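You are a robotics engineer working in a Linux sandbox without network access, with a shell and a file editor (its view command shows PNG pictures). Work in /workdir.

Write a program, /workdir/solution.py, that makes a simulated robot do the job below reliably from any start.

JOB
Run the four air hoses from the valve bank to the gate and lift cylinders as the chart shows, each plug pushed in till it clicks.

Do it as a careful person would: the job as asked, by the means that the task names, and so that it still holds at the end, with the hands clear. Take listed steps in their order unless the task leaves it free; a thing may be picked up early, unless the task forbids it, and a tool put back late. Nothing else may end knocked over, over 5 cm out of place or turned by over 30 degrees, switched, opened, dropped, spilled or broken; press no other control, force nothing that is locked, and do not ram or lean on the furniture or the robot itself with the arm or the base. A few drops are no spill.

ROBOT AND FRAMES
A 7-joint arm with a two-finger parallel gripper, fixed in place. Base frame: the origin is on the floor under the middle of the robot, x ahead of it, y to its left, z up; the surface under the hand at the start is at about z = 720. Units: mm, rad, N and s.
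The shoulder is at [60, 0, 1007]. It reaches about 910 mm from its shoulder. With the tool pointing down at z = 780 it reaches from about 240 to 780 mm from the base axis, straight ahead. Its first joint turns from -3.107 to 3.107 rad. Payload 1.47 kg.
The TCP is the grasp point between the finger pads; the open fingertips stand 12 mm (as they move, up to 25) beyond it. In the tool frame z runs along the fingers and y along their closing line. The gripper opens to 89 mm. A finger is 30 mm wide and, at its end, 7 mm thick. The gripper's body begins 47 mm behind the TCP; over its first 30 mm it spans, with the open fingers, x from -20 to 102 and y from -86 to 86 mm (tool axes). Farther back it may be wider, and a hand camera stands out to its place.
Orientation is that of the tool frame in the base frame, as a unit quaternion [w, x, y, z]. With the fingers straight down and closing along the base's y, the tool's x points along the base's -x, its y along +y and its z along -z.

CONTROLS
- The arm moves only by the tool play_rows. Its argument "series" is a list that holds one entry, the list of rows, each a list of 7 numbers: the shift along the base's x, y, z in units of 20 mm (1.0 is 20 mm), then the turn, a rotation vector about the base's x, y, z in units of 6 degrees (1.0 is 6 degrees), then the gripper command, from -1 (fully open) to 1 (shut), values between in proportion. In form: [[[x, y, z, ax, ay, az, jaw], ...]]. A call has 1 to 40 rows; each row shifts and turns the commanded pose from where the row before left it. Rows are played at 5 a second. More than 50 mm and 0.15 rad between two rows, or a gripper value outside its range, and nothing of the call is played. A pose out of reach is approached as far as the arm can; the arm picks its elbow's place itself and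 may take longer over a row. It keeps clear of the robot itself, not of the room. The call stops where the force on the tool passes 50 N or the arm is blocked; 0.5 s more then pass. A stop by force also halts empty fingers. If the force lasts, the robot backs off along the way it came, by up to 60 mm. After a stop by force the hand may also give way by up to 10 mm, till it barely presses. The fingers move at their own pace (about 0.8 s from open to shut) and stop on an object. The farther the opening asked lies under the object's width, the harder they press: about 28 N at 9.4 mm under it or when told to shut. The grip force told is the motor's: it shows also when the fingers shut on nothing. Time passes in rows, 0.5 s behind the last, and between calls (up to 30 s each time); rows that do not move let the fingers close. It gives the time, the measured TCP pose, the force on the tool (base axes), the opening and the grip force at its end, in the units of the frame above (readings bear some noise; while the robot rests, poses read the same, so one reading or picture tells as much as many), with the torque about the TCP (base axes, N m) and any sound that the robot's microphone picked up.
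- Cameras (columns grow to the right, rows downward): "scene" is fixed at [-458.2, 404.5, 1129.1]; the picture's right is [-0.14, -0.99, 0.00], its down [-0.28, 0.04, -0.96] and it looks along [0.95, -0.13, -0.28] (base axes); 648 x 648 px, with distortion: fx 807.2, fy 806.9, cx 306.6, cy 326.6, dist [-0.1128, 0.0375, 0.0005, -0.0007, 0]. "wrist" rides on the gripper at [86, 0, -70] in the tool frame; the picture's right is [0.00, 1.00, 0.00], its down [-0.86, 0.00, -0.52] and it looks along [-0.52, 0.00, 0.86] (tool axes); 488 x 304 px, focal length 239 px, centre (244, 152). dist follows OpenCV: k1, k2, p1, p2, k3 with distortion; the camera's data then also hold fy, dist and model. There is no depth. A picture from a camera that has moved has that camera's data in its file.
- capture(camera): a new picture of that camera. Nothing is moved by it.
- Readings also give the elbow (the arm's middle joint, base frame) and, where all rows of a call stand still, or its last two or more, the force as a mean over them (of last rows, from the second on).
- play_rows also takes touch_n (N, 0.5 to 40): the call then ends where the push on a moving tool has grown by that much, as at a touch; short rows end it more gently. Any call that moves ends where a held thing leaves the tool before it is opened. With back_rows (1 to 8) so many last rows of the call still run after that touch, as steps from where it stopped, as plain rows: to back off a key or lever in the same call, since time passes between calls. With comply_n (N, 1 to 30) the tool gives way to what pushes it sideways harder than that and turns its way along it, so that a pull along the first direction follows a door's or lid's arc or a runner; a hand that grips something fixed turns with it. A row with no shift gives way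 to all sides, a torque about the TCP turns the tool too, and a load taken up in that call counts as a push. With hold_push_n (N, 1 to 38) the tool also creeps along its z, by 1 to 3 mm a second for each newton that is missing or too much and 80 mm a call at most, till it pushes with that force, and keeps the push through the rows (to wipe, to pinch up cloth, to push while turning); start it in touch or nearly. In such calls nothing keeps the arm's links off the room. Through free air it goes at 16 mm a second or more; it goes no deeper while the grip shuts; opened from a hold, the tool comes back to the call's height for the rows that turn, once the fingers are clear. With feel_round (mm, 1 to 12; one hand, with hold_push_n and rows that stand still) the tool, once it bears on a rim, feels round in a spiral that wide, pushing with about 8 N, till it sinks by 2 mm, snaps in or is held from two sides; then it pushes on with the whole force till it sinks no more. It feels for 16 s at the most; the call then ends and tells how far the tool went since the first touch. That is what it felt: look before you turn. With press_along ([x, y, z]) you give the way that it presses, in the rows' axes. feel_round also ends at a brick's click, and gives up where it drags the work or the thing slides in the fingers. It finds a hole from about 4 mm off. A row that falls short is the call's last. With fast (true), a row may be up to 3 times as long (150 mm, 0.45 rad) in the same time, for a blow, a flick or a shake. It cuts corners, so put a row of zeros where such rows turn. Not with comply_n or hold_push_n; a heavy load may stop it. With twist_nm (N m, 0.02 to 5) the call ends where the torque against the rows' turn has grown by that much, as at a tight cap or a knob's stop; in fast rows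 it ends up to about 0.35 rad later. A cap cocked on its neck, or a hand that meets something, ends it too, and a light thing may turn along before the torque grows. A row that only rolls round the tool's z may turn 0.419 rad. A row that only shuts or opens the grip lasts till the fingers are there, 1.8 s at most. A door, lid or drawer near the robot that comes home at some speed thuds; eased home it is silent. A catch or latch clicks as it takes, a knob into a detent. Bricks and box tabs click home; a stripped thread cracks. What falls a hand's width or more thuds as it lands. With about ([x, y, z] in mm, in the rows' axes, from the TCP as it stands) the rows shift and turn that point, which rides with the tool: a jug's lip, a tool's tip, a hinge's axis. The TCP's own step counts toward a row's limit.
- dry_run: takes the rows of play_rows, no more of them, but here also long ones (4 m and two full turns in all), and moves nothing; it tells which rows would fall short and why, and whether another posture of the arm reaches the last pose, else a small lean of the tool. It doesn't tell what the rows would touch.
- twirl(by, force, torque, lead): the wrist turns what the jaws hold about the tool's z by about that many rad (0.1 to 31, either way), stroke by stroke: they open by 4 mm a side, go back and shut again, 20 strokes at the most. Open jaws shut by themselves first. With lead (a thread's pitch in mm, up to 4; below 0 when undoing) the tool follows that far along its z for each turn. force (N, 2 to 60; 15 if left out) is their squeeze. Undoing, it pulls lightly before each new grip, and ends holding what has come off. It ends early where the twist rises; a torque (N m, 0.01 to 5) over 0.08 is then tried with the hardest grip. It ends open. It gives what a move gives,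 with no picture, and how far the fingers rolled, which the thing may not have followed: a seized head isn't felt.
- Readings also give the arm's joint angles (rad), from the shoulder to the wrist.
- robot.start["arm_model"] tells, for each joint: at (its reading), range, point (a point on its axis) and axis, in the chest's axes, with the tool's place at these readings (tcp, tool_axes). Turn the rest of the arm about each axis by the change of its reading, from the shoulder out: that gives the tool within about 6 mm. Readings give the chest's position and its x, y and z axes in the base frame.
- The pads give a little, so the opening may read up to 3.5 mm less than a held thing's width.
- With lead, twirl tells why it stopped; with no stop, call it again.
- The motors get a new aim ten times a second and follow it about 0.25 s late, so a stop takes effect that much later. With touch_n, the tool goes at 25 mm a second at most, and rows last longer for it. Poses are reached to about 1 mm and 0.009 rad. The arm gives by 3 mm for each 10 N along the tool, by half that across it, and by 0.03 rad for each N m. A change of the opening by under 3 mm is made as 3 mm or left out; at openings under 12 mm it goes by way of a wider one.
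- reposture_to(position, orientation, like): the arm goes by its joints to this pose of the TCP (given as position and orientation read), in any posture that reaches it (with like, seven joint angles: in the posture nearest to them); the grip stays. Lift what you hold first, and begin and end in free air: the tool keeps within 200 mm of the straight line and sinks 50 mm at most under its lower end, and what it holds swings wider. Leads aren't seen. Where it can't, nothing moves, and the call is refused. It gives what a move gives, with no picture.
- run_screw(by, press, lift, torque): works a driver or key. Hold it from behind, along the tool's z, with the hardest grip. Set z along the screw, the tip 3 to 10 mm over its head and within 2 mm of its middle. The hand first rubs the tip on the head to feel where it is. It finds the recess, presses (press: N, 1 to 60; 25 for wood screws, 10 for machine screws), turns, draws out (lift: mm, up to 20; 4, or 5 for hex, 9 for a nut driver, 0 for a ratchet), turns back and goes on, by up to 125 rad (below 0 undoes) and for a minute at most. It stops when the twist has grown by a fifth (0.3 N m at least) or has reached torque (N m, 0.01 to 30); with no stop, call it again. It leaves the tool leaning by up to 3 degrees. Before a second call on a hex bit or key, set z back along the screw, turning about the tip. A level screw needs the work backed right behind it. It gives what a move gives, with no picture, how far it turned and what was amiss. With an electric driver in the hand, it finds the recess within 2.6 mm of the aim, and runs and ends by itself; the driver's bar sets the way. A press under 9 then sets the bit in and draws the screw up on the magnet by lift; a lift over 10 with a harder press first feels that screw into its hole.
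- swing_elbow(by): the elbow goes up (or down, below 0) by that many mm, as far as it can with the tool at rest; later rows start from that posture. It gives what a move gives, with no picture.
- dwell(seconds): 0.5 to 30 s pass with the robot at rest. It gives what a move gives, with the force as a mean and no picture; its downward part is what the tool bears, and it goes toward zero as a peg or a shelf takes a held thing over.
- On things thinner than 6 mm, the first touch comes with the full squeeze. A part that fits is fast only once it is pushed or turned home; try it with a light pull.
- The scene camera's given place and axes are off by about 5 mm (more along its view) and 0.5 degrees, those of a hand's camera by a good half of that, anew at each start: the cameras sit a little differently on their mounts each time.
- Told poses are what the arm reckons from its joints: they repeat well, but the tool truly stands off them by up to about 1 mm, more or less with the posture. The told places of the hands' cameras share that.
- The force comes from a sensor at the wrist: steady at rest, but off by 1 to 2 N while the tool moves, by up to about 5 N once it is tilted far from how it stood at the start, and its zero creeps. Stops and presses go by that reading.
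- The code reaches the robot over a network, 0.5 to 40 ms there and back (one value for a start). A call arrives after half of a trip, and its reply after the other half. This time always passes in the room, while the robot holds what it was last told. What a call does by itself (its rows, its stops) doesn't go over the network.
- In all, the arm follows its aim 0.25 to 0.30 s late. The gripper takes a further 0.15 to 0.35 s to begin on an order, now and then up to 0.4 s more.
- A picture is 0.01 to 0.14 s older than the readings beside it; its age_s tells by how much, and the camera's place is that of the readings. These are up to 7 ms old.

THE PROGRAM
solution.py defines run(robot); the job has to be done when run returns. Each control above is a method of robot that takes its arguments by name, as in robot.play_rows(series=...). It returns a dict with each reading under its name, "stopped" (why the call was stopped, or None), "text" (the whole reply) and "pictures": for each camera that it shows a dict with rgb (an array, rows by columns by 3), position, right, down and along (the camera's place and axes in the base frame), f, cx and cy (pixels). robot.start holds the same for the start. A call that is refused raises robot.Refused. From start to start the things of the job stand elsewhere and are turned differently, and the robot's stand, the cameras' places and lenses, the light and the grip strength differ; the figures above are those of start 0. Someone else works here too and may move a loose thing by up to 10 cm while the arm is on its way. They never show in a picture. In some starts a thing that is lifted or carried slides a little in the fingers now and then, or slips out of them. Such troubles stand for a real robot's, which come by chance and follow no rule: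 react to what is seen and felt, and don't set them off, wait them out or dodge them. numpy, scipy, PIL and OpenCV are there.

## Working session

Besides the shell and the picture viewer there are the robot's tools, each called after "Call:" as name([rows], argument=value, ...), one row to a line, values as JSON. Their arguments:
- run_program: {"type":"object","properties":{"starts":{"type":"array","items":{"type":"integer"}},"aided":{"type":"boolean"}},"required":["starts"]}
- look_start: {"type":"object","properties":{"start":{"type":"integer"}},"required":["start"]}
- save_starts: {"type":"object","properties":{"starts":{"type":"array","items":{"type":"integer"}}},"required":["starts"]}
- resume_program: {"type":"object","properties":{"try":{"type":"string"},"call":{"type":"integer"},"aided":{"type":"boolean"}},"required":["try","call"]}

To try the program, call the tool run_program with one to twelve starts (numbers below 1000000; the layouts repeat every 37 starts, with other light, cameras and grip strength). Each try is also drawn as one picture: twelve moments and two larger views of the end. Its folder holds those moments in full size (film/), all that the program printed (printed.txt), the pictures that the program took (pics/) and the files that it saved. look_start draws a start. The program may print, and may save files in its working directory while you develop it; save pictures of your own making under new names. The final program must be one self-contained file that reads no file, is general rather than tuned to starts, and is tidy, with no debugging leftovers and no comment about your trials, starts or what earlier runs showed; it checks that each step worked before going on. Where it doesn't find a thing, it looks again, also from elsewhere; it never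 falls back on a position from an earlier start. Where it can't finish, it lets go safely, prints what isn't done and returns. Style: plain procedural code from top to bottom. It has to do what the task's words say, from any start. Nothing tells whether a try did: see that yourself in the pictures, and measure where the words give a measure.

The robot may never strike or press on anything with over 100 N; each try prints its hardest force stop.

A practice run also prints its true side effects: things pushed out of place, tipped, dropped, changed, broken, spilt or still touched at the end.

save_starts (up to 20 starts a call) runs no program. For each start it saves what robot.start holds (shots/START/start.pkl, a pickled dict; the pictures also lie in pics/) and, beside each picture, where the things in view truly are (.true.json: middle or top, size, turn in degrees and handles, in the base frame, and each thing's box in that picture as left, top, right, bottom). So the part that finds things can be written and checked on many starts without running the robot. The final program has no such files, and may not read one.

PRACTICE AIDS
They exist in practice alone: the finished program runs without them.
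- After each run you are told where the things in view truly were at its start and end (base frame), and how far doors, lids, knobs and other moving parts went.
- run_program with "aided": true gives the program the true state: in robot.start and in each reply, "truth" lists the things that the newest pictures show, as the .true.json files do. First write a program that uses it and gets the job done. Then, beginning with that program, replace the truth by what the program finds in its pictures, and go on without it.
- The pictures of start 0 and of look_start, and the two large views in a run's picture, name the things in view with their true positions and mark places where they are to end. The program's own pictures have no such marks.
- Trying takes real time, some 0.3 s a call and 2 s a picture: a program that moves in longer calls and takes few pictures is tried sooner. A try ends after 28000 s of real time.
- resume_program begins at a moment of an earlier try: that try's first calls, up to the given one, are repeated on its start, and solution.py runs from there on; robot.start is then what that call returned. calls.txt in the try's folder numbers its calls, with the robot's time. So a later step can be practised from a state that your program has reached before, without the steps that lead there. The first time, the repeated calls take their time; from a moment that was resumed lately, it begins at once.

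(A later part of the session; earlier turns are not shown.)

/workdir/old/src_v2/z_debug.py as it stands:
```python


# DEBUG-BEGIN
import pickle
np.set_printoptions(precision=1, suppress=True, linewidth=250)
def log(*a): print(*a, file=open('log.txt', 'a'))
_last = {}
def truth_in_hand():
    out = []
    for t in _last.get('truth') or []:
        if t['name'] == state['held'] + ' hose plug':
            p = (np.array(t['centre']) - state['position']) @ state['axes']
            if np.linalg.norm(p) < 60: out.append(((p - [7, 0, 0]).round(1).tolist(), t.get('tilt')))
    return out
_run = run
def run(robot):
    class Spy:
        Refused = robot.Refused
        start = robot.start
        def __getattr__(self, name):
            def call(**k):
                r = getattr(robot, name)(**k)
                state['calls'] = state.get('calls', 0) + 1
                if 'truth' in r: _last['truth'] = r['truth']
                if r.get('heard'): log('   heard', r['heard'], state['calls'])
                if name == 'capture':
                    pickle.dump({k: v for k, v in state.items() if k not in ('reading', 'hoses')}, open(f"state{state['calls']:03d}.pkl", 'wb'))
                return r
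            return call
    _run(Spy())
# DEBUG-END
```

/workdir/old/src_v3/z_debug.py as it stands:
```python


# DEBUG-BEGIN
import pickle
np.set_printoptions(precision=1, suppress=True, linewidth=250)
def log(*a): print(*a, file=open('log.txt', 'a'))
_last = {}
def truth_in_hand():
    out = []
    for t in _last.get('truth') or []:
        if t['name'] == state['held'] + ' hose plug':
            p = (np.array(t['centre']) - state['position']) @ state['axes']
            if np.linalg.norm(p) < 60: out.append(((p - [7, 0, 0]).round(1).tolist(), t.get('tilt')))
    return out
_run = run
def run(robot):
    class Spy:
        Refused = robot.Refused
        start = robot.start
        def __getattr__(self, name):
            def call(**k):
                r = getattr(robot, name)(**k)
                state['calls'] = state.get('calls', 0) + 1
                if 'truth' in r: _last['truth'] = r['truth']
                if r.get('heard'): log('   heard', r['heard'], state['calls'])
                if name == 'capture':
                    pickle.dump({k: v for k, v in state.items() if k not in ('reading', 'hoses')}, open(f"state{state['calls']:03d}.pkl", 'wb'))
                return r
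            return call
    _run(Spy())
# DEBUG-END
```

```bash
cd /workdir && ls && wc -l src/* && cat final.sh build.sh
```

```text
b1.txt
b2.txt
b3.txt
base.py
body.py
body9.py
build.sh
chartmove.py
depth.py
dev.py
drape.py
e21.py
e22.py
e30.py
e31.py
e32.py
e33.py
e34.py
ed.py
final.sh
lib0.py
m.py
mont.py
old
pan.py
pick.py
pics
res.py
rows.pkl
runs
sc.py
shots
solution.py
src
start0
sumr.sh
t1.py
t10.py
t11.py
t12.py
t13.py
t14.py
t15.py
t16.py
t17.py
t18.py
t19.py
t2.py
t20.py
t21.py
t22.py
t23.py
t24.py
t25.py
t3.py
t4.py
t5.py
t6.py
t7.py
t8.py
t9.py
v
z.py
  172 src/a_head.py
  210 src/b_motion.py
  156 src/c_fixtures.py
  214 src/d_plugs.py
  197 src/e_grasp.py
  217 src/f_carry.py
  229 src/g_main.py
   43 src/z_debug.py
   16 src/z_test1.py
   18 src/z_test2.py
   27 src/z_test3.py
 1499 total
#!/bin/bash
cd /workdir && cat src/[a-y]_*.py | grep -v '# DEBUG$' | python3 -c "
import sys,re
s=sys.stdin.read();s=re.sub(r'\n{4,}','\n\n\n',s).rstrip('\n')+'\n'
s=re.sub(r'(?<!\n\n)\n(?=# ------)','\n\n\n',s);s=re.sub(r'\n{4,}','\n\n\n',s)
open('solution.py','w').write(s);compile(s,'s','exec')"
python3 -m pyflakes solution.py 2>&1 | grep -v "No module"; awk 'length>120{print FILENAME": "FNR": "length}' solution.py; grep -n "log(\|DEBUG\|open(" solution.py; wc solution.py
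#!/bin/bash
cd /workdir && cat src/[a-y]_*.py src/z_debug.py > solution.py && python3 -m pyflakes solution.py 2>/dev/null; python3 -c "compile(open('solution.py').read(),'s','exec')"
```

```bash
cd /workdir && cat src/e_grasp.py
```

```text
# ---------------------------------------------------------------- picking things up

def count_under_fingers(points, position, yaw, inner, margin):
    """How many of the points lie where the fingers come down, or between them beyond inner."""
    x, y, _ = np.abs((points - position) @ tool_axes(yaw)).T
    return int(np.sum((x < 15 + margin) & (y > inner) & (y < PICK_OPENING / 2 + 7 + margin)))


def plan_grasp(plug, clutter):
    """The best way to take the plug, or None. Where hoses lie close by, the fingertips stay above them."""
    centre, pitch = plug["centre"], np.arcsin(plug["axis"][2])
    yaw = feasible_yaw(centre, heading(plug["axis"]))
    clutter = clutter[np.linalg.norm(clutter - centre, axis=1) < 60]
    grasps = []
    for lean, roll, shift in itertools.product((np.clip(pitch, -0.35, 0.35), 0.1, 0.3), 0.06 * np.arange(-5, 6),
                                               (0.0, -4.0, -8.0, 4.0, -14.0, 12.0)):
        axes = tool_axes(yaw, lean, roll)
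        corner = (PICK_OPENING / 2 + 7) * abs(axes[2, 1]) + 15 * abs(axes[2, 0])
        room = centre[2] - BENCH_Z - 0.7 - corner
        depth = min(DEEPEST, room / -axes[2, 2])
        middle = centre + (shift - 2.0) * axes[:, 0]
        if count_under_fingers(clutter, middle, yaw, PLUG_RADIUS + 3, 0.5) > 2:
            depth = min(depth, max(room - 2 * HOSE_RADIUS, SHALLOWEST))
        position = middle + (depth - FINGERTIP) * axes[:, 2]
        margin = reach_margin(position, axes)
        cost = (DEEPEST - depth + 0.04 * shift ** 2 + 15 * abs(pitch - lean) + 3 * abs(roll)
                + 0.12 * max(30 - margin, 0))
        if depth >= SHALLOWEST and margin > 4:
            grasps.append(dict(position=position, axes=axes, cost=cost))
    grasps.sort(key=lambda grasp: grasp["cost"])
    return next((grasp for grasp in grasps if hand_clearance(grasp["position"], grasp["axes"]) > 2), None)


def all_points(points_by_colour, plugs=()):
    """The hoses' points together with points on the metal noses of the plugs."""
    noses = [plug["centre"] + x * plug["axis"] + y * np.cross(UP, plug["axis"])
             for plug in plugs for x in range(10, 33, 3) for y in ((-7, 0, 7) if x < 19 else (-3, 3))]
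    return np.vstack([*points_by_colour.values(), np.reshape(noses, (-1, 3))])


def look_closely(robot, plug):
    """Measures a plug from aside and from above; returns it with the clutter round it."""
    centre = plug["centre"]
    yaw = feasible_yaw(centre, heading(plug["axis"]))
    side = level(yaw + np.pi / 2)
    nearer = np.hypot(*(centre - SHOULDER)[:2]) > 560 or base_to_row(centre)[1] > 25
    side *= np.sign(side @ (SHOULDER - centre) if nearer else side @ level(state["row"][2]))
    sights = [centre + np.arange(20, 120, 8)[:, None] * (UP + 0.45 * way + 0.4 * level(yaw)) for way in (side, -side)]
    if fixture_distance(sights[0]) < min(12.0, fixture_distance(sights[1])):
        side = -side
    cameras = [look_at(robot, centre, 235.0, turn_matrix(0.42 * np.cross(UP, side)) @ tool_axes(yaw), 0.37),
               look_at(robot, centre, 215.0, tool_axes(yaw, 0.25), 0.3)]
    near = [other for other in plugs_in_picture(cameras[-1], plug["colour"])
            if np.linalg.norm(other["centre"] - centre) < 45]
    if not near:
        raise Trouble(f"the {plug['colour']} plug is not where it was seen")
    plug = min(near, key=lambda other: np.linalg.norm(other["centre"] - centre))
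    plug = fit_plug(cameras, highest_match(cameras, plug), [8, 8, 8, 0.3, 0.2])
    log("close", plug["colour"], base_to_row(plug["centre"]), np.degrees([heading(plug["axis"]) - state["row"][2] + np.pi / 2, np.arcsin(plug["axis"][2])]), round(plug["match"], 2))  # DEBUG
    if plug["centre"][2] < BENCH_Z + PLUG_RADIUS + 1.8 and -0.22 < plug["axis"][2] < 0.07:
        plug.update(centre=np.array([*plug["centre"][:2], BENCH_Z + PLUG_RADIUS]), axis=level(heading(plug["axis"])))
        plug = fit_plug(cameras, plug, [8, 8, 1e-3, 0.3, 1e-5])
    if plug["match"] < 0.6:
        raise Trouble(f"the {plug['colour']} plug is not seen well")
    return dict(plug, cameras=cameras), clutter_round(cameras[-1], plug)


def highest_match(cameras, plug):
    """The plug, moved along the last camera's sight to the height at which the first agrees."""
    pixel = project(cameras[-1], plug["centre"])
    places = np.vstack([pixels_at_height(cameras[-1], pixel, BENCH_Z + z) for z in np.arange(PLUG_RADIUS, 70, 2)])
    patch = bench_grid(np.zeros(3), 6.0, 3.0).reshape(-1, 3)
    shares = sample(colour_share(cameras[0], plug["colour"]), project(cameras[0], places[:, None] + patch)).mean(1)
    return dict(plug, centre=places[np.argmax(shares > 0.9 * shares.max() - 1e-6)])


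def clutter_round(camera, plug):
    """Points of hoses and other plugs round this plug."""
    points = hose_points([camera], plug["centre"], 60.0, 1.5)
    own = points[plug["colour"]]
    sleeve = cylinder_cover(camera, project(camera, own), plug["centre"], plug["axis"], (-13, 13), (11, 11))
    points[plug["colour"]] = own[sleeve < 0.5]
    others = [other for colour in CHART for other in plugs_in_picture(camera, colour)
              if np.linalg.norm(other["centre"] - plug["centre"]) > 12 and other["colour"] != plug["colour"]]
    return all_points(points, others)


def hover(robot, position, axes):
    """Brings the half-open fingers to just above a grasp, in a posture of the arm that reaches it."""
    state["jaw"] = jaw_command(PICK_OPENING)
    above = position - max(BENCH_Z + 125.0 - position[2], 60.0) * axes[:, 2]
    travel_to(robot, above, axes)
    if "fall short" in robot.dry_run(series=[rows_through([(position, axes)], 10.0)[:40]])["text"]:
        log('   heard REPOSTURE')  # DEBUG
        reset_posture(robot, above, axes)
        travel_to(robot, above, axes)
    if lower_to(robot, position - 26 * axes[:, 2], axes, 5.0) > 6:
        raise Trouble("something is in the way of the hand")
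    settle_at(robot, position - 26 * axes[:, 2], axes, 0.7)


def lower_to(robot, position, axes, step=3.0):
    """Goes the last bit to a pose slowly; stops at a touch. Returns how much of the way is left."""
    for _ in range(4):
        reply = play(robot, rows_through([(position, axes)], step), touch_n=5)
        left = np.linalg.norm(state["position"] - position)
        if left < 5 or "force" in str(reply["stopped"]):
            break
    return left


def close_fingers(robot):
    state["jaw"] = 1.0
    return play(robot, [make_row()] * 4)["width"]


def holds_plug():
    return abs(state["reading"]["width"] - 2 * PLUG_RADIUS) < 1.2


def take_plug(robot, plug, grasp):
    """Comes down on the plug, makes sure that it still lies there, and grips it."""
    position, axes = grasp["position"], grasp["axes"]
    hover(robot, position, axes)
    camera = take_picture(robot)
    tilted = abs(plug["axis"][2]) > 0.01
    now = fit_plug([*plug["cameras"], camera], plug, [8, 8, 8, 0.3, 0.2]) if tilted else plug
    now = fit_plug([camera], now, [4, 4, 1e-3, 0.15, 1e-5])
    shift = (now["centre"] - plug["centre"]) * [1, 1, 0]
    log("hover", shift @ axes, np.degrees(heading(now["axis"]) - heading(plug["axis"])).round(1), round(now["match"], 2))  # DEBUG
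    if now["match"] < 0.45 or np.linalg.norm(shift) > 8:
        raise Trouble(f"the {plug['colour']} plug has moved")
    lower_to(robot, position + shift, axes)
    if (now["centre"] - state["position"]) @ state["axes"][:, 2] > FINGERTIP + 0.8:
        raise Trouble(f"something is in the way of the {plug['colour']} plug")
    close_fingers(robot)
    grip = (now["centre"] - state["position"]) @ state["axes"]
    state["held"] = plug["colour"]
    state["grip"] = np.array([grip[0], 0.0, grip[2]])
    state["grip pitch"] = np.arcsin(-now["axis"] @ state["axes"][:, 2])
    log("grip", grip, state["reading"]["width"], state["reading"]["wrist_force"])  # DEBUG
    if not holds_plug():
        raise Trouble(f"the grip on the {plug['colour']} plug is not clean")


def grip_is_fit():
    """Whether the plug is held well enough to be pushed home; a second plug takes a deeper grip."""
    ahead, _, down = state["grip"]
    deep = FINGERTIP - down > (FIRM if len(open_ports(state["held"])) == 1 else 0.5)
    return deep and -4 < ahead < 12 and abs(state["grip pitch"]) < 0.3


def plan_pinch(points, others, ends):
    """Where a hose lies straight and clear, as near to one of the ends as may be: tool position and yaw."""
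    distance = [min((np.linalg.norm(point - end) for end in ends), default=0.0) for point in points]
    for index in np.argsort(distance)[::3]:
        piece = points[np.linalg.norm(points - points[index], axis=1) < 22]
        spot = piece.mean(0)
        spread, directions = np.linalg.eigh((piece - spot).T @ (piece - spot) / len(piece))
        yaw = heading(directions[:, 2] * np.sign(directions[:, 2] @ level(bearing(spot))))
        position = np.array([*spot[:2], BENCH_Z + FINGERTIP + 0.5])
        if (spread[2] > 110 and spread[1] < 7 and base_to_row(spot)[1] > -185
                and reach_margin(position, tool_axes(yaw)) > 4 and hand_clearance(position, tool_axes(yaw)) > 2
                and count_under_fingers(others, position, yaw, -1.0, 1.5) == 0):
            return position, yaw
    raise Trouble("the hose lies clear nowhere")


def take_hose(robot, colour, ends):
    """Pinches a hose on the bench, after a close look at the place."""
    position, yaw = plan_pinch(state["hoses"][colour], other_hoses(colour), ends)
    spot = np.array([*position[:2], BENCH_Z + HOSE_RADIUS])
    near = hose_points([look_down_on(robot, spot, 220.0, yaw)], spot, 70.0, 1.5)
    own = near.pop(colour)
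    position, yaw = plan_pinch(own, all_points(near), [spot])
    hover(robot, position, tool_axes(yaw))
    lower_to(robot, position, tool_axes(yaw))
    state.update(held=colour, grip=np.array([0.0, 0.0, FINGERTIP - PLUG_RADIUS]))
    if not EMPTY_WIDTH < close_fingers(robot) < 2 * HOSE_RADIUS + 1.5:
        raise Trouble(f"the grip on the {colour} hose is not clean")


def other_hoses(colour):
    return all_points({name: points for name, points in state["hoses"].items() if name != colour})


def let_go(robot):
    """Opens the fingers a little and draws them up clear of the fixtures."""
    if state["jaw"] > jaw_command(PICK_OPENING):
        set_opening(robot, PICK_OPENING + 2)
    state["held"] = None
    if state["position"][2] < BENCH_Z + 110.0:
        play(robot, rows_through([(state["position"] - 40 * state["axes"][:, 2], state["axes"])], 14.0))
    rise_to(robot, 130.0)
    set_opening(robot, FULL_OPENING)
```

```bash
cd /workdir && cat src/f_carry.py
```

```text
# ---------------------------------------------------------------- carrying

def carry_through(robot, poses, step):
    """Moves what is held through the poses, going on once if the arm halts on the way."""
    try:
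        move_through(robot, poses, step)
    except Trouble:
        if "robot's body" not in str(state["reading"]["stopped"]):
            raise
        nearest = np.argmin([np.linalg.norm(position - state["position"]) for position, _ in poses])
        move_through(robot, poses[nearest:], 10.0)
    if state["reading"]["width"] < EMPTY_WIDTH:
        raise Trouble(f"the {state['held']} hose slipped out")


def held_centre():
    return state["position"] + state["axes"] @ state["grip"]


def held_station():
    """The held plug's place and heading in the row frame."""
    outward = bearing(held_centre())
    angle = wrap(outward - state["row"][2]) + np.pi / 2 - wrap(outward - yaw_and_tilt(state["axes"])[0])
    return np.append(base_to_row(held_centre()), angle)


def glide(robot, *stations):
    """Takes the held plug through stations (u, n, z, heading in the row frame), easing in and out."""
    stations = np.array([held_station(), *stations], float)
    marks = np.append(0, np.cumsum(np.linalg.norm(np.diff(stations, axis=0) * [1, 1, 1, 200], axis=1)))
    count = int(np.clip(marks[-1] / 18, 4, 38))
    poses = []
    for mark in marks[-1] * (0.5 - 0.5 * np.cos(np.linspace(0, np.pi, count + 1)[1:])):
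        *place, angle = (np.interp(mark, marks, values) for values in stations.T)
        place = row_to_base(place)
        berth = np.interp(bearing(place) - MAST_BEARING, [0.1, 0.3], [360.0, 420.0], left=0.0)
        place += level(bearing(place)) * max(0.0, berth - np.hypot(*(place - SHOULDER)[:2]))
        axes = tool_axes(feasible_yaw(place, state["row"][2] - np.pi / 2 + angle))
        poses.append(within_reach(place, place - axes @ state["grip"], axes))
    carry_through(robot, poses, 45.0)
    if abs(state["reading"]["joint angles"][2]) > 0.9 and bearing(state["position"]) < MAST_BEARING - 0.35:
        try:
            note_reading(robot.swing_elbow(by=200))
        except robot.Refused as refusal:
            print(f"The elbow stays low: {refusal}")


def lift_off(robot):
    """Draws the held plug up along the fingers till the hand is over the fixtures."""
    rise = max(BENCH_Z + 75.0 - held_centre()[2], 1.0)
    carry_through(robot, [(state["position"] - rise * state["axes"][:, 2], state["axes"])], 12.0)


def free_spot(wish, angle):
    """A place (u, n) near the wished one where the held plug can be taken again with ease."""
    u, n = np.mgrid[-120:61:10, 0:61:5]
    n = 125.0 + n if wish[1] > 25 else np.where(wish[0] + u < -420, -45.0, -66.0) - n
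    spots = np.column_stack([np.clip(wish[0] + u.ravel(), -545, 400), n.ravel(), np.zeros(n.size)])
    clutter = cKDTree(np.vstack([base_to_row(other_hoses(state["held"])), [1e4, 1e4, 0]]))
    room = np.min([clutter.query(spots + x * level(angle))[0] for x in (-20, 0, 25)], axis=0)
    beyond = np.maximum(np.hypot(*(row_to_base(spots) - SHOULDER)[:, :2].T) - 700, 0)
    cost = 0.12 * np.linalg.norm(spots[:, :2] - wish, axis=1) - np.minimum(room, 36) + beyond
    return spots[cost.argmin(), :2]


def put_down(robot, wish, angle):
    """Lays the held plug on a free spot near the wished one and lets go."""
    u, n = free_spot(wish, angle)
    log("   put down", u, n)  # DEBUG
    here = held_station()
    glide(robot, [u, n, min(here[2], 110.0), angle], [u, n, 32.0, angle])
    lower_to(robot, state["position"] - (held_centre()[2] - BENCH_Z - PLUG_RADIUS - 1.0) * UP, state["axes"])
    let_go(robot)


def draw_to_waiting_place(robot, further=0.0):
    """Draws the hose along the row by the held plug, and lays that plug down in front of it."""
    u, n, z, _ = held_station()
    wish = np.array(WAITING_PLACE[state["held"]])
    if n < 25:
        put_down(robot, np.minimum(wish, [u - further, 0.0]), np.pi)
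    else:
        glide(robot, [wish[0] + 70, REAR_LANE, max(z, 90.0), np.pi], [wish[0] + 50, 120.0, 150.0, np.pi + 0.1],
              [wish[0] + 40, -30.0, 140.0, np.pi + 0.35])
        put_down(robot, wish, np.pi + 0.3)


def hoist_hose(robot):
    """Lifts the whole hose free by the held plug and lays it out straight, towards its waiting place."""
    u, n, _, angle = held_station()
    lane = REAR_LANE - 20 if n > 25 else FRONT_LANE
    top = HOSE_LENGTH + 100.0
    glide(robot, [u, lane, 170.0, angle], [np.clip(u, -110.0, 200.0), lane, top, angle])
    end = np.array(WAITING_PLACE[state["held"]])
    start = np.array([end[0] + HOSE_LENGTH - 70.0, FRONT_LANE])
    if start[0] < 0:
        start[1] = REAR_LANE + 10
    way = unit(end - start)
    angle = heading(way) % (2 * np.pi)
    glide(robot, [*start, top, angle])
    glide(robot, [*start, HOSE_LENGTH, angle], [*(start + 110 * way), HOSE_LENGTH - 150.0, angle],
          [*(end - 70 * way), 140.0, angle])


# ---------------------------------------------------------------- plugging in

def plugging_pose(port, gap):
    """The tool pose that holds the plug straight in line with the port, that far short of home."""
    inward = state["row"][2]
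    seated = seated_centre(port)
    for roll in sorted(np.radians(np.arange(-24, 25, 2)), key=abs):
        axes = turn_matrix(roll * level(inward)) @ tool_axes(inward, -state["grip pitch"])
        if reach_margin(seated - axes @ state["grip"], axes) > 18:
            break
    return seated - gap * level(inward) - axes @ state["grip"], axes


def carry_to_port(robot, port):
    """Brings the held plug over the port. It is turned last, so that the hose is drawn, not pushed."""
    u, n, _, angle = held_station()
    goal = PORT_U[port]
    if n > -20:
        glide(robot, [u, n, 190.0, angle], [goal + 20, -100.0, 190.0, 0.0], [goal, -45.0, 110.0, np.pi / 2])
    elif len(open_ports(state["held"])) == 2:
        glide(robot, [goal + 10, -50.0, 130.0, 0.0], [goal, -45.0, 110.0, np.pi / 2])
    else:
        glide(robot, [(u + goal) / 2, -60.0, 170.0, (angle + np.pi / 2) / 2], [goal, -45.0, 130.0, np.pi / 2])


def gap_left(port):
    """How far the held plug is from sitting home in the port."""
    return (seated_centre(port) - held_centre()) @ level(state["row"][2])


def push_till_click(robot, port, reach, force):
    """Pushes the held plug in from where it is, feeling for the hole on the way; tells if it clicked."""
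    inward = level(state["row"][2])
    along = [float(v) for v in inward]
    position = state["position"]  # DEBUG
    steps = [([make_row(inward)] * int(gap_left(port) + 6), dict(touch_n=4)),
             ([make_row()] * 10, dict(hold_push_n=27, feel_round=reach, press_along=along)),
             ([make_row(0.9 * inward)] * 36, dict(touch_n=force))]
    for rows, options in steps:
        reply = play(robot, rows, **options)
        log("   push", port, round(gap_left(port), 1), (state["position"] - position) @ state["axes"], np.array(reply["wrist_force"]) @ state["axes"], reply.get("heard"), reply["width"])  # DEBUG
        if "snap" in str(reply.get("heard")):
            state["clicked"][port] = HOME_TOLERANCE
            return True
        if not holds_plug():
            raise Trouble(f"the {state['held']} plug slipped out at {port}")
        if "feel_round" in options and gap_left(port) > 10:
            break
    return False


def push_home(robot, port):
    """Lines the held plug up before the port and pushes it in; draws back and tries again if it doesn't click."""
    state["clicked"].pop(port, None)
    for attempt in range(3):
        settle_at(robot, *plugging_pose(port, PLUG_NOSE - SEATED_DEPTH + 6.0))
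        before = state["position"]
        if push_till_click(robot, port, 5 + 2 * attempt, 32 + 3 * attempt):
            return
        move_to(robot, before, step=5.0)
    raise Trouble(f"the {state['held']} plug did not click into {port}")


def colour_at(port):
    return next(colour for colour, ports in CHART.items() if port in ports)


def measure_gaps(robot, ports):
    """Looks down on neighbouring ports: how far each one's plug is from home; None if it has none."""
    inward = state["row"][2]
    middle = np.mean([seated_centre(port) for port in ports], axis=0)
    camera = look_down_on(robot, middle - 8.0 * level(inward), 190.0, inward)
    gaps = {}
    for port in ports:
        expected = dict(colour=colour_at(port), centre=seated_centre(port) - 2 * level(inward), axis=level(inward))
        plug = fit_plug([camera], expected, [5, 5, 1e-3, 0.05, 1e-5])
        offset = base_to_row(plug["centre"]) - base_to_row(seated_centre(port))
        gaps[port] = -offset[1] if plug["match"] > 0.35 and abs(offset[0]) < 9 and offset[1] > -14 else None
        log("   gap", port, offset, round(plug["match"], 2))  # DEBUG
    return gaps


def take_from_port(robot, port, gap):
    """Grips the plug that sticks in a port."""
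    state.update({"grip": np.array([3.0, 0.0, FINGERTIP - 7.0]), "grip pitch": 0.0})
    position, axes = plugging_pose(port, gap)
    hover(robot, position, axes)
    if lower_to(robot, position, axes) > 4.5:
        raise Trouble(f"something is in the way at {port}")
    state["held"] = colour_at(port)
    close_fingers(robot)
    if not holds_plug():
        raise Trouble(f"the grip on the plug in {port} is not clean")


def check_ports(robot, ports):
    """A port is done if its plug has clicked, is seen to sit home and has not crept out since; else it is pushed again.

    state["clicked"] holds, for each port that has clicked, the largest gap that still counts as home.
    """
    for port, gap in measure_gaps(robot, ports).items():
        state["done"].discard(port)
        if gap is not None and gap <= state["clicked"].get(port, -np.inf):
            state["clicked"][port] = min(state["clicked"][port], gap + CREEP_TOLERANCE)
            state["done"].add(port)
        elif gap is not None:
            take_from_port(robot, port, gap)
            state["unchecked"].append(port)
            if not push_till_click(robot, port, 3, 36):
                push_home(robot, port)
            let_go(robot)
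```

```bash
cd /workdir && cat src/g_main.py src/a_head.py
```

```text
# ---------------------------------------------------------------- the steps; each takes robot, colour and plug

def grip_plug(robot, plug):
    """Looks closely at a loose plug, takes it and lifts it. Till that has worked, it counts as a miss."""
    state["misses"].append(plug)
    plug, clutter = look_closely(robot, plug)
    for port in open_ports(plug["colour"]):
        u, n, z = base_to_row(plug["centre"]) - base_to_row(seated_centre(port))
        if np.hypot(u, z) < 9 and abs(n) < 12:
            state["unchecked"].append(port)
            raise Trouble(f"the {plug['colour']} plug sticks in {port}")
    grasp = plan_grasp(plug, clutter)
    if grasp is None:
        raise Trouble(f"there is no room for the fingers at the {plug['colour']} plug")
    take_plug(robot, plug, grasp)
    lift_off(robot)
    state["misses"].pop()


def connect(robot, colour, plug):
    """Puts the plug into its port, or at least lays it where it can be gripped better."""
    port = open_ports(colour)[-1]
    grip_plug(robot, plug)
    if not grip_is_fit():
        u, n, _, angle = held_station()
        put_down(robot, np.array([u, n]), angle)
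        return
    carry_to_port(robot, port)
    state["unchecked"].append(port)
    push_home(robot, port)
    let_go(robot)


def draw(robot, colour, plug):
    """Brings a loose hose's left plug to its waiting place."""
    grip_plug(robot, plug)
    draw_to_waiting_place(robot)


def draw_further(robot, colour, plug):
    """Draws a loose hose on by its left plug, so that its right plug comes to lie elsewhere."""
    grip_plug(robot, plug)
    draw_to_waiting_place(robot, 50.0)


def lay_out(robot, colour, plug):
    """Lays out a loose hose anew."""
    grip_plug(robot, plug)
    hoist_hose(robot)
    draw_to_waiting_place(robot)


def start_over(robot, colour, plug):
    """Takes out the first plug of a hose whose other plug can't be got at, and lays the hose out anew."""
    port, = set(CHART[colour]) & state["done"]
    gap = measure_gaps(robot, [port])[port]
    if gap is None:
        state["done"].discard(port)
        return
    take_from_port(robot, port, gap)
    move_to(robot, *plugging_pose(port, 26.0), step=3.0)
    if not holds_plug():
        raise Trouble(f"the {colour} plug did not come out of {port}")
    state["done"].discard(port)
    lift_off(robot)
    hoist_hose(robot)
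    draw_to_waiting_place(robot)


def pull_clear(robot, colour, plug):
    """Pulls a hose into the open by its body, when the fingers can't get at its plugs."""
    take_hose(robot, colour, [plug["centre"]] if plug else [])
    lift_off(robot)
    u, n, _, angle = held_station()
    put_down(robot, np.array([u - 40.0 * np.sign(u), REAR_LANE if n > 25 else -110.0]), angle)


def leave_alone(robot, colour, plug):
    """Gives up a hose that could only be had by dragging the chart away with it."""
    print(f"The {colour} hose is caught in the chart's stand.")
    state["caught"].add(colour)


# ---------------------------------------------------------------- choosing the next step

def hoses_left():
    return [colour for colour in CHART if open_ports(colour) and colour not in state["caught"]]


def look_over(robot, places, n, height, lean):
    """Pictures from above, along the row."""
    places = places[::-1] if base_to_row(state["position"])[0] > 0 else places
    return [look_down_on(robot, row_to_base([u, n, 0.0]), height, state["row"][2], lean) for u in places]


def steps_for(colour, plugs):
    """What could be done next with a hose: (cost, step, plug). Hoses in front come first, upper ones before lower."""
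    own = sorted((plug for plug in plugs if plug["colour"] == colour), key=lambda plug: base_to_row(plug["centre"])[0])
    if len(open_ports(colour)) == 1:
        return [(0, connect, plug) for plug in own] + [(70, start_over, None)]
    if len(own) == 2 and runs_through_chart(colour, [plug["centre"] for plug in own]):
        return [(1000, leave_alone, None)]
    drawn = (colour, "draw") in state["tries"] or (colour, "lay_out") in state["tries"]
    rank = {"blue": 5, "green": 22}.get(colour, 30 if drawn else 100)
    steps = [(rank + 35, lay_out, plug) for plug in own] + [(rank + 60, pull_clear, plug) for plug in own or [None]]
    if len(own) == 2:
        (u, n, _), (_, other_n, _) = base_to_row([plug["centre"] for plug in own])
        if n < -10 and (drawn or n > -135) and u < WAITING_PLACE[colour][0] + 70:
            steps.append((rank, connect, own[1]))
            if other_n < -10 and u > -400:
                steps.append((rank + 14, draw_further, own[0]))
        elif rank < 30:
            steps.append((rank / 10, draw, own[0]))
        else:
            steps.append((rank + n / 20 + 20 * lies_under_another(colour, plugs), draw, own[0]))
        if n < -10 and drawn:
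            steps.append((rank + 8, connect, own[1]))
    return steps


def grip_cost(plug, plugs):
    """What counts against taking a plug: want of room, and earlier misses at the same place."""
    clutter = all_points({"hoses": other_hoses(plug["colour"])}, [other for other in plugs if other is not plug])
    grasp = plan_grasp(plug, clutter)
    misses = sum(miss["colour"] == plug["colour"] and np.linalg.norm(miss["centre"] - plug["centre"]) < 15
                 for miss in state["misses"])
    return 25 * misses + (70 if grasp is None else grasp["cost"])


def rated_steps(plugs):
    """All steps, the best first; a plug that is hard to grip and earlier tries count against a step."""
    for plug in plugs:
        plug["grip cost"] = grip_cost(plug, plugs)
    rated = []
    for colour in hoses_left():
        for cost, step, plug in steps_for(colour, plugs):
            cost += (5 if step is connect else 20) * state["tries"].get((colour, step.__name__), 0)
            if plug and step is not pull_clear:
                cost += plug["grip cost"]
            rated.append((cost, colour, step, plug))
    return sorted(rated, key=lambda entry: entry[0])


def choose_step(robot):
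    """Looks in front of the fixtures, then behind them, then more closely, till a step is clear."""
    views = [([-230.0, 0.0, 200.0], -30.0, 400.0, 0.2), ([-230.0, 0.0, 200.0], 130.0, 400.0, 0.4),
             ([-430.0, -250.0, -80.0, 100.0, 280.0], -50.0, 260.0, 0.15)]
    cameras = []
    for index, view in enumerate(views):
        cameras += look_over(robot, *view)
        if "bench tint" not in state:
            learn_bench_tint(cameras)
        state["hoses"] = hose_points(cameras, row_to_base([0, 0, 0]), 700.0, 2.0)
        plugs = loose_plugs(cameras)
        steps = rated_steps(plugs)
        log("steps", [(round(c), k[0], s.__name__, p and base_to_row(p["centre"])[:2].round().tolist()) for c, k, s, p in steps[:4]])  # DEBUG
        cost, colour, step, plug = steps[0]
        if sum(other["colour"] == colour for other in plugs) == len(open_ports(colour)) and (cost < 40 or index > 0):
            break
    return colour, step, plug


# ---------------------------------------------------------------- the job

def carries_something():
    """Whether the fingers hold something that rests neither on the bench nor in a port."""
    if not state["held"] or state["reading"]["width"] < EMPTY_WIDTH:
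        return False
    _, n, z, _ = held_station()
    return z > 22 and not (-PLUG_NOSE < n < 0 and abs(z - PORT_Z) < 12)


def free_the_hand(robot):
    """After a step has failed: lays down what is still carried, if need be in mid-row, and draws the hand up."""
    for in_mid_row in (False, True):
        if not carries_something():
            break
        try:
            lift_off(robot)
            u, n, _, angle = held_station()
            if in_mid_row:
                put_down(robot, np.array([-100.0, n]), angle)
            elif len(open_ports(state["held"])) == 1:
                put_down(robot, np.add(WAITING_PLACE[state["held"]], [65.0, 0.0]), np.pi)
            else:
                put_down(robot, np.array([u, n]), 0.0 if angle < 2.0 else np.pi)
        except Trouble as trouble:
            print(f"Laying down: {trouble}.")
    let_go(robot)


def connect_hoses(robot):
    """Takes the best step again and again, till a last look at the ports finds every plug home."""
    ports = list(PORT_U)
    for _ in range(MOST_STEPS):
        try:
            if state["unchecked"]:
                check_ports(robot, [state["unchecked"].pop()])
            elif hoses_left():
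                colour, step, plug = choose_step(robot)
                key = colour, step.__name__
                state["tries"][key] = state["tries"].get(key, 0) + 1
                log("===", step.__name__, colour, state["reading"]["time"], state["calls"])  # DEBUG
                step(robot, colour, plug)
            else:
                for first in range(0, len(ports), 2):
                    check_ports(robot, ports[first:first + 2])
                if not hoses_left():
                    return
        except (Trouble, robot.Refused) as trouble:
            log("TROUBLE", trouble, state["reading"]["time"], state["calls"], state["reading"]["stopped"], base_to_row(state["position"]), np.round(state["reading"]["joint angles"], 2))  # DEBUG
            print(f"Looking again: {trouble}.")
            free_the_hand(robot)


def run(robot):
    state.clear()
    state.update(jaw=-1.0, mount=np.zeros(6), held=None, tries={}, misses=[])
    state.update(clicked={}, unchecked=[], done=set(), caught=set())
    note_reading(robot.start)
    try:
        survey_fixtures(robot)
        connect_hoses(robot)
    except (Trouble, robot.Refused) as trouble:
        print(f"Stopped: {trouble}.")
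        let_go(robot)
    rise_to(robot, 250.0)
    missing = [f"{colour_at(port)} hose into {port}" for port in PORT_U if port not in state["done"]]
    print("Not done: " + ", ".join(missing) + "." if missing else "All eight plugs are home.")
"""Runs the four air hoses from the valve bank to the gate and lift cylinders.

The program finds the row of fixtures and calibrates the hand camera on it. Then, plug by
plug, it looks, picks, pushes the plug in till it clicks and measures that it sits home.

Row frame: the origin lies on the bench under the middle of the valve bank's front face;
u runs along the row towards the lift cylinder, n into the ports and z up. Units: mm, rad, N.
"""
import itertools

import cv2
import numpy as np
from scipy import ndimage
from scipy.optimize import least_squares
from scipy.sparse.csgraph import connected_components
from scipy.spatial import cKDTree
from scipy.spatial.transform import Rotation

# The chart: each hose with its valve port and its cylinder port.
CHART = {
    "red": ("valve 1", "gate B"),
    "blue": ("valve 2", "lift B"),
    "yellow": ("valve 3", "gate A"),
    "green": ("valve 4", "lift A"),
}

# The fixtures, in the row frame.
BENCH_Z = 720.0
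PORT_Z = 42.0
PORT_U = {
    "gate A": -290.0, "gate B": -200.0,
    "valve 1": -69.0, "valve 2": -23.0, "valve 3": 23.0, "valve 4": 69.0,
    "lift A": 200.0, "lift B": 290.0,
}
BUTTONS = np.array([[u, 18.3, 101.5] for u in (-69.0, -23.0, 23.0, 69.0)])
BODIES = np.array([  # from u, to u, from n, to n, top
    [-125, 125, -11, 61, 4], [-97, 97, 0, 50, 70], [-84, 84, 6, 46, 102],
    [156, 334, -12, 62, 4], [184, 216, 0, 50, 70], [216, 274, 2, 48, 66], [274, 306, 0, 50, 70], [306, 364, 12, 38, 55],
    [-334, -156, -12, 62, 4], [-216, -184, 0, 50, 70], [-274, -216, 2, 48, 66], [-306, -274, 0, 50, 70],
    [-364, -306, 12, 38, 55],
], float)

# The hoses. A plug's centre is the middle of its coloured sleeve; its axis points to its tip.
HUES = {"red": (0.92, 0.06), "blue": (-0.38, 0.68), "yellow": (0.13, -1.0), "green": (-0.70, -0.38)}
HOSE_RADIUS = 3.0
HOSE_LENGTH = 502.0
PLUG_RADIUS = 8.0
PLUG_NOSE = 32.0
SEATED_DEPTH = 18.3
HOME_TOLERANCE = 3.5
CREEP_TOLERANCE = 1.7
FRONT_LANE = -95.0
REAR_LANE = 160.0

# Where (u, n) a hose's left plug waits while its right plug is put in: about a hose's length from that port.
WAITING_PLACE = {"red": (-490.0, -80.0), "blue": (-207.0, -66.0), "yellow": (-474.0, -60.0), "green": (-345.0, -85.0)}

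# The robot.
SHOULDER = np.array([60.0, 0.0, 1007.0])
CAMERA_IN_TOOL = np.array([86.0, 0.0, -70.0])
UPPER_ARM = 298.0
FOREARM = 351.0
MAST_BEARING = 1.72
FULL_OPENING = 89.0
PICK_OPENING = 22.0
EMPTY_WIDTH = 2.5
FINGERTIP = 24.5
DEEPEST, FIRM, SHALLOWEST = 7.0, 2.8, 1.3  # how far the fingertips reach past a plug's axis
UP = np.array([0.0, 0.0, 1.0])

MOST_STEPS = 60

# What the program has learned in this run.
state = {}


class Trouble(Exception):
    """A step did not work."""


# ---------------------------------------------------------------- frames and cameras

def wrap(angle):
    return (angle + np.pi) % (2 * np.pi) - np.pi


def unit(vector):
    return vector / np.linalg.norm(vector, axis=-1, keepdims=True)


def heading(vector):
    return np.arctan2(vector[1], vector[0])


def level(angle):
    return np.array([np.cos(angle), np.sin(angle), 0.0])


def turn_matrix(rotation_vector):
    return Rotation.from_rotvec(rotation_vector).as_matrix()


def turn_vector(matrix):
    return Rotation.from_matrix(matrix).as_rotvec()


def tool_axes(yaw, lean=0.0, roll=0.0):
    """Fingers down and the camera towards yaw; lean lifts the camera, roll lifts a finger."""
    x = level(yaw)
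    upright = np.column_stack([x, np.cross(-UP, x), -UP])
    return upright @ turn_matrix([0.0, lean, 0.0]) @ turn_matrix([roll, 0.0, 0.0])


def row_to_base(points, row=None):
    x, y, inward = state["row"] if row is None else row
    axes = np.array([level(inward - np.pi / 2), level(inward), UP])
    return np.asarray(points, float) @ axes + [x, y, BENCH_Z]


def base_to_row(points):
    x, y, inward = state["row"]
    axes = np.array([level(inward - np.pi / 2), level(inward), UP])
    return (np.asarray(points, float) - [x, y, BENCH_Z]) @ axes.T


def remounted(camera, mount):
    """The camera's data, corrected by a shift and a turn in its own axes."""
    axes = np.column_stack([camera["right"], camera["down"], camera["along"]])
    right, down, along = (axes @ turn_matrix(mount[3:])).T
    return dict(camera, position=camera["position"] + axes @ mount[:3], right=right, down=down, along=along)


def project(camera, points):
    offset = np.asarray(points, float) - camera["position"]
    depth = np.maximum(offset @ camera["along"], 1e-3)
    x = offset @ camera["right"] / depth
    y = offset @ camera["down"] / depth
    return np.stack([x * camera["f"] + camera["cx"], y * camera["f"] + camera["cy"]], -1)


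def pixel_rays(camera, pixels):
    pixels = np.asarray(pixels, float).reshape(-1, 2)
    if "dist" in camera:
        lens = np.array([[camera["f"], 0, camera["cx"]], [0, camera["fy"], camera["cy"]], [0, 0, 1.0]])
        flat = cv2.undistortPoints(pixels[:, None], lens, np.asarray(camera["dist"], float))[:, 0]
    else:
        flat = (pixels - [camera["cx"], camera["cy"]]) / camera["f"]
    return unit(flat[:, :1] * camera["right"] + flat[:, 1:] * camera["down"] + camera["along"])


def pixels_at_height(camera, pixels, z):
    rays = pixel_rays(camera, pixels)
    reach = (z - camera["position"][2]) / np.minimum(rays[:, 2], -1e-3)
    return camera["position"] + rays * reach[:, None]


def sample(image, pixels):
    """The image's values at pixel places of any shape; zero outside the picture."""
    places = [pixels[..., 1], pixels[..., 0]]
    return ndimage.map_coordinates(image, places, order=1, output=float)


def in_clear_view(pixels, margin=6):
    """Whether hand-camera pixels lie in the picture and beside the open fingers."""
    column, row = pixels[..., 0], pixels[..., 1]
    inside = (column > margin) & (column < 487 - margin) & (row > margin) & (row < 303 - margin)
    aside = np.abs(column - 244)
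    finger = (row > 187 - margin) & (aside > 82 - margin + np.maximum(row - 240, 0) * 0.6)
    finger &= aside < 128 + margin + (row - 187) * 0.95
    return inside & ~finger
```

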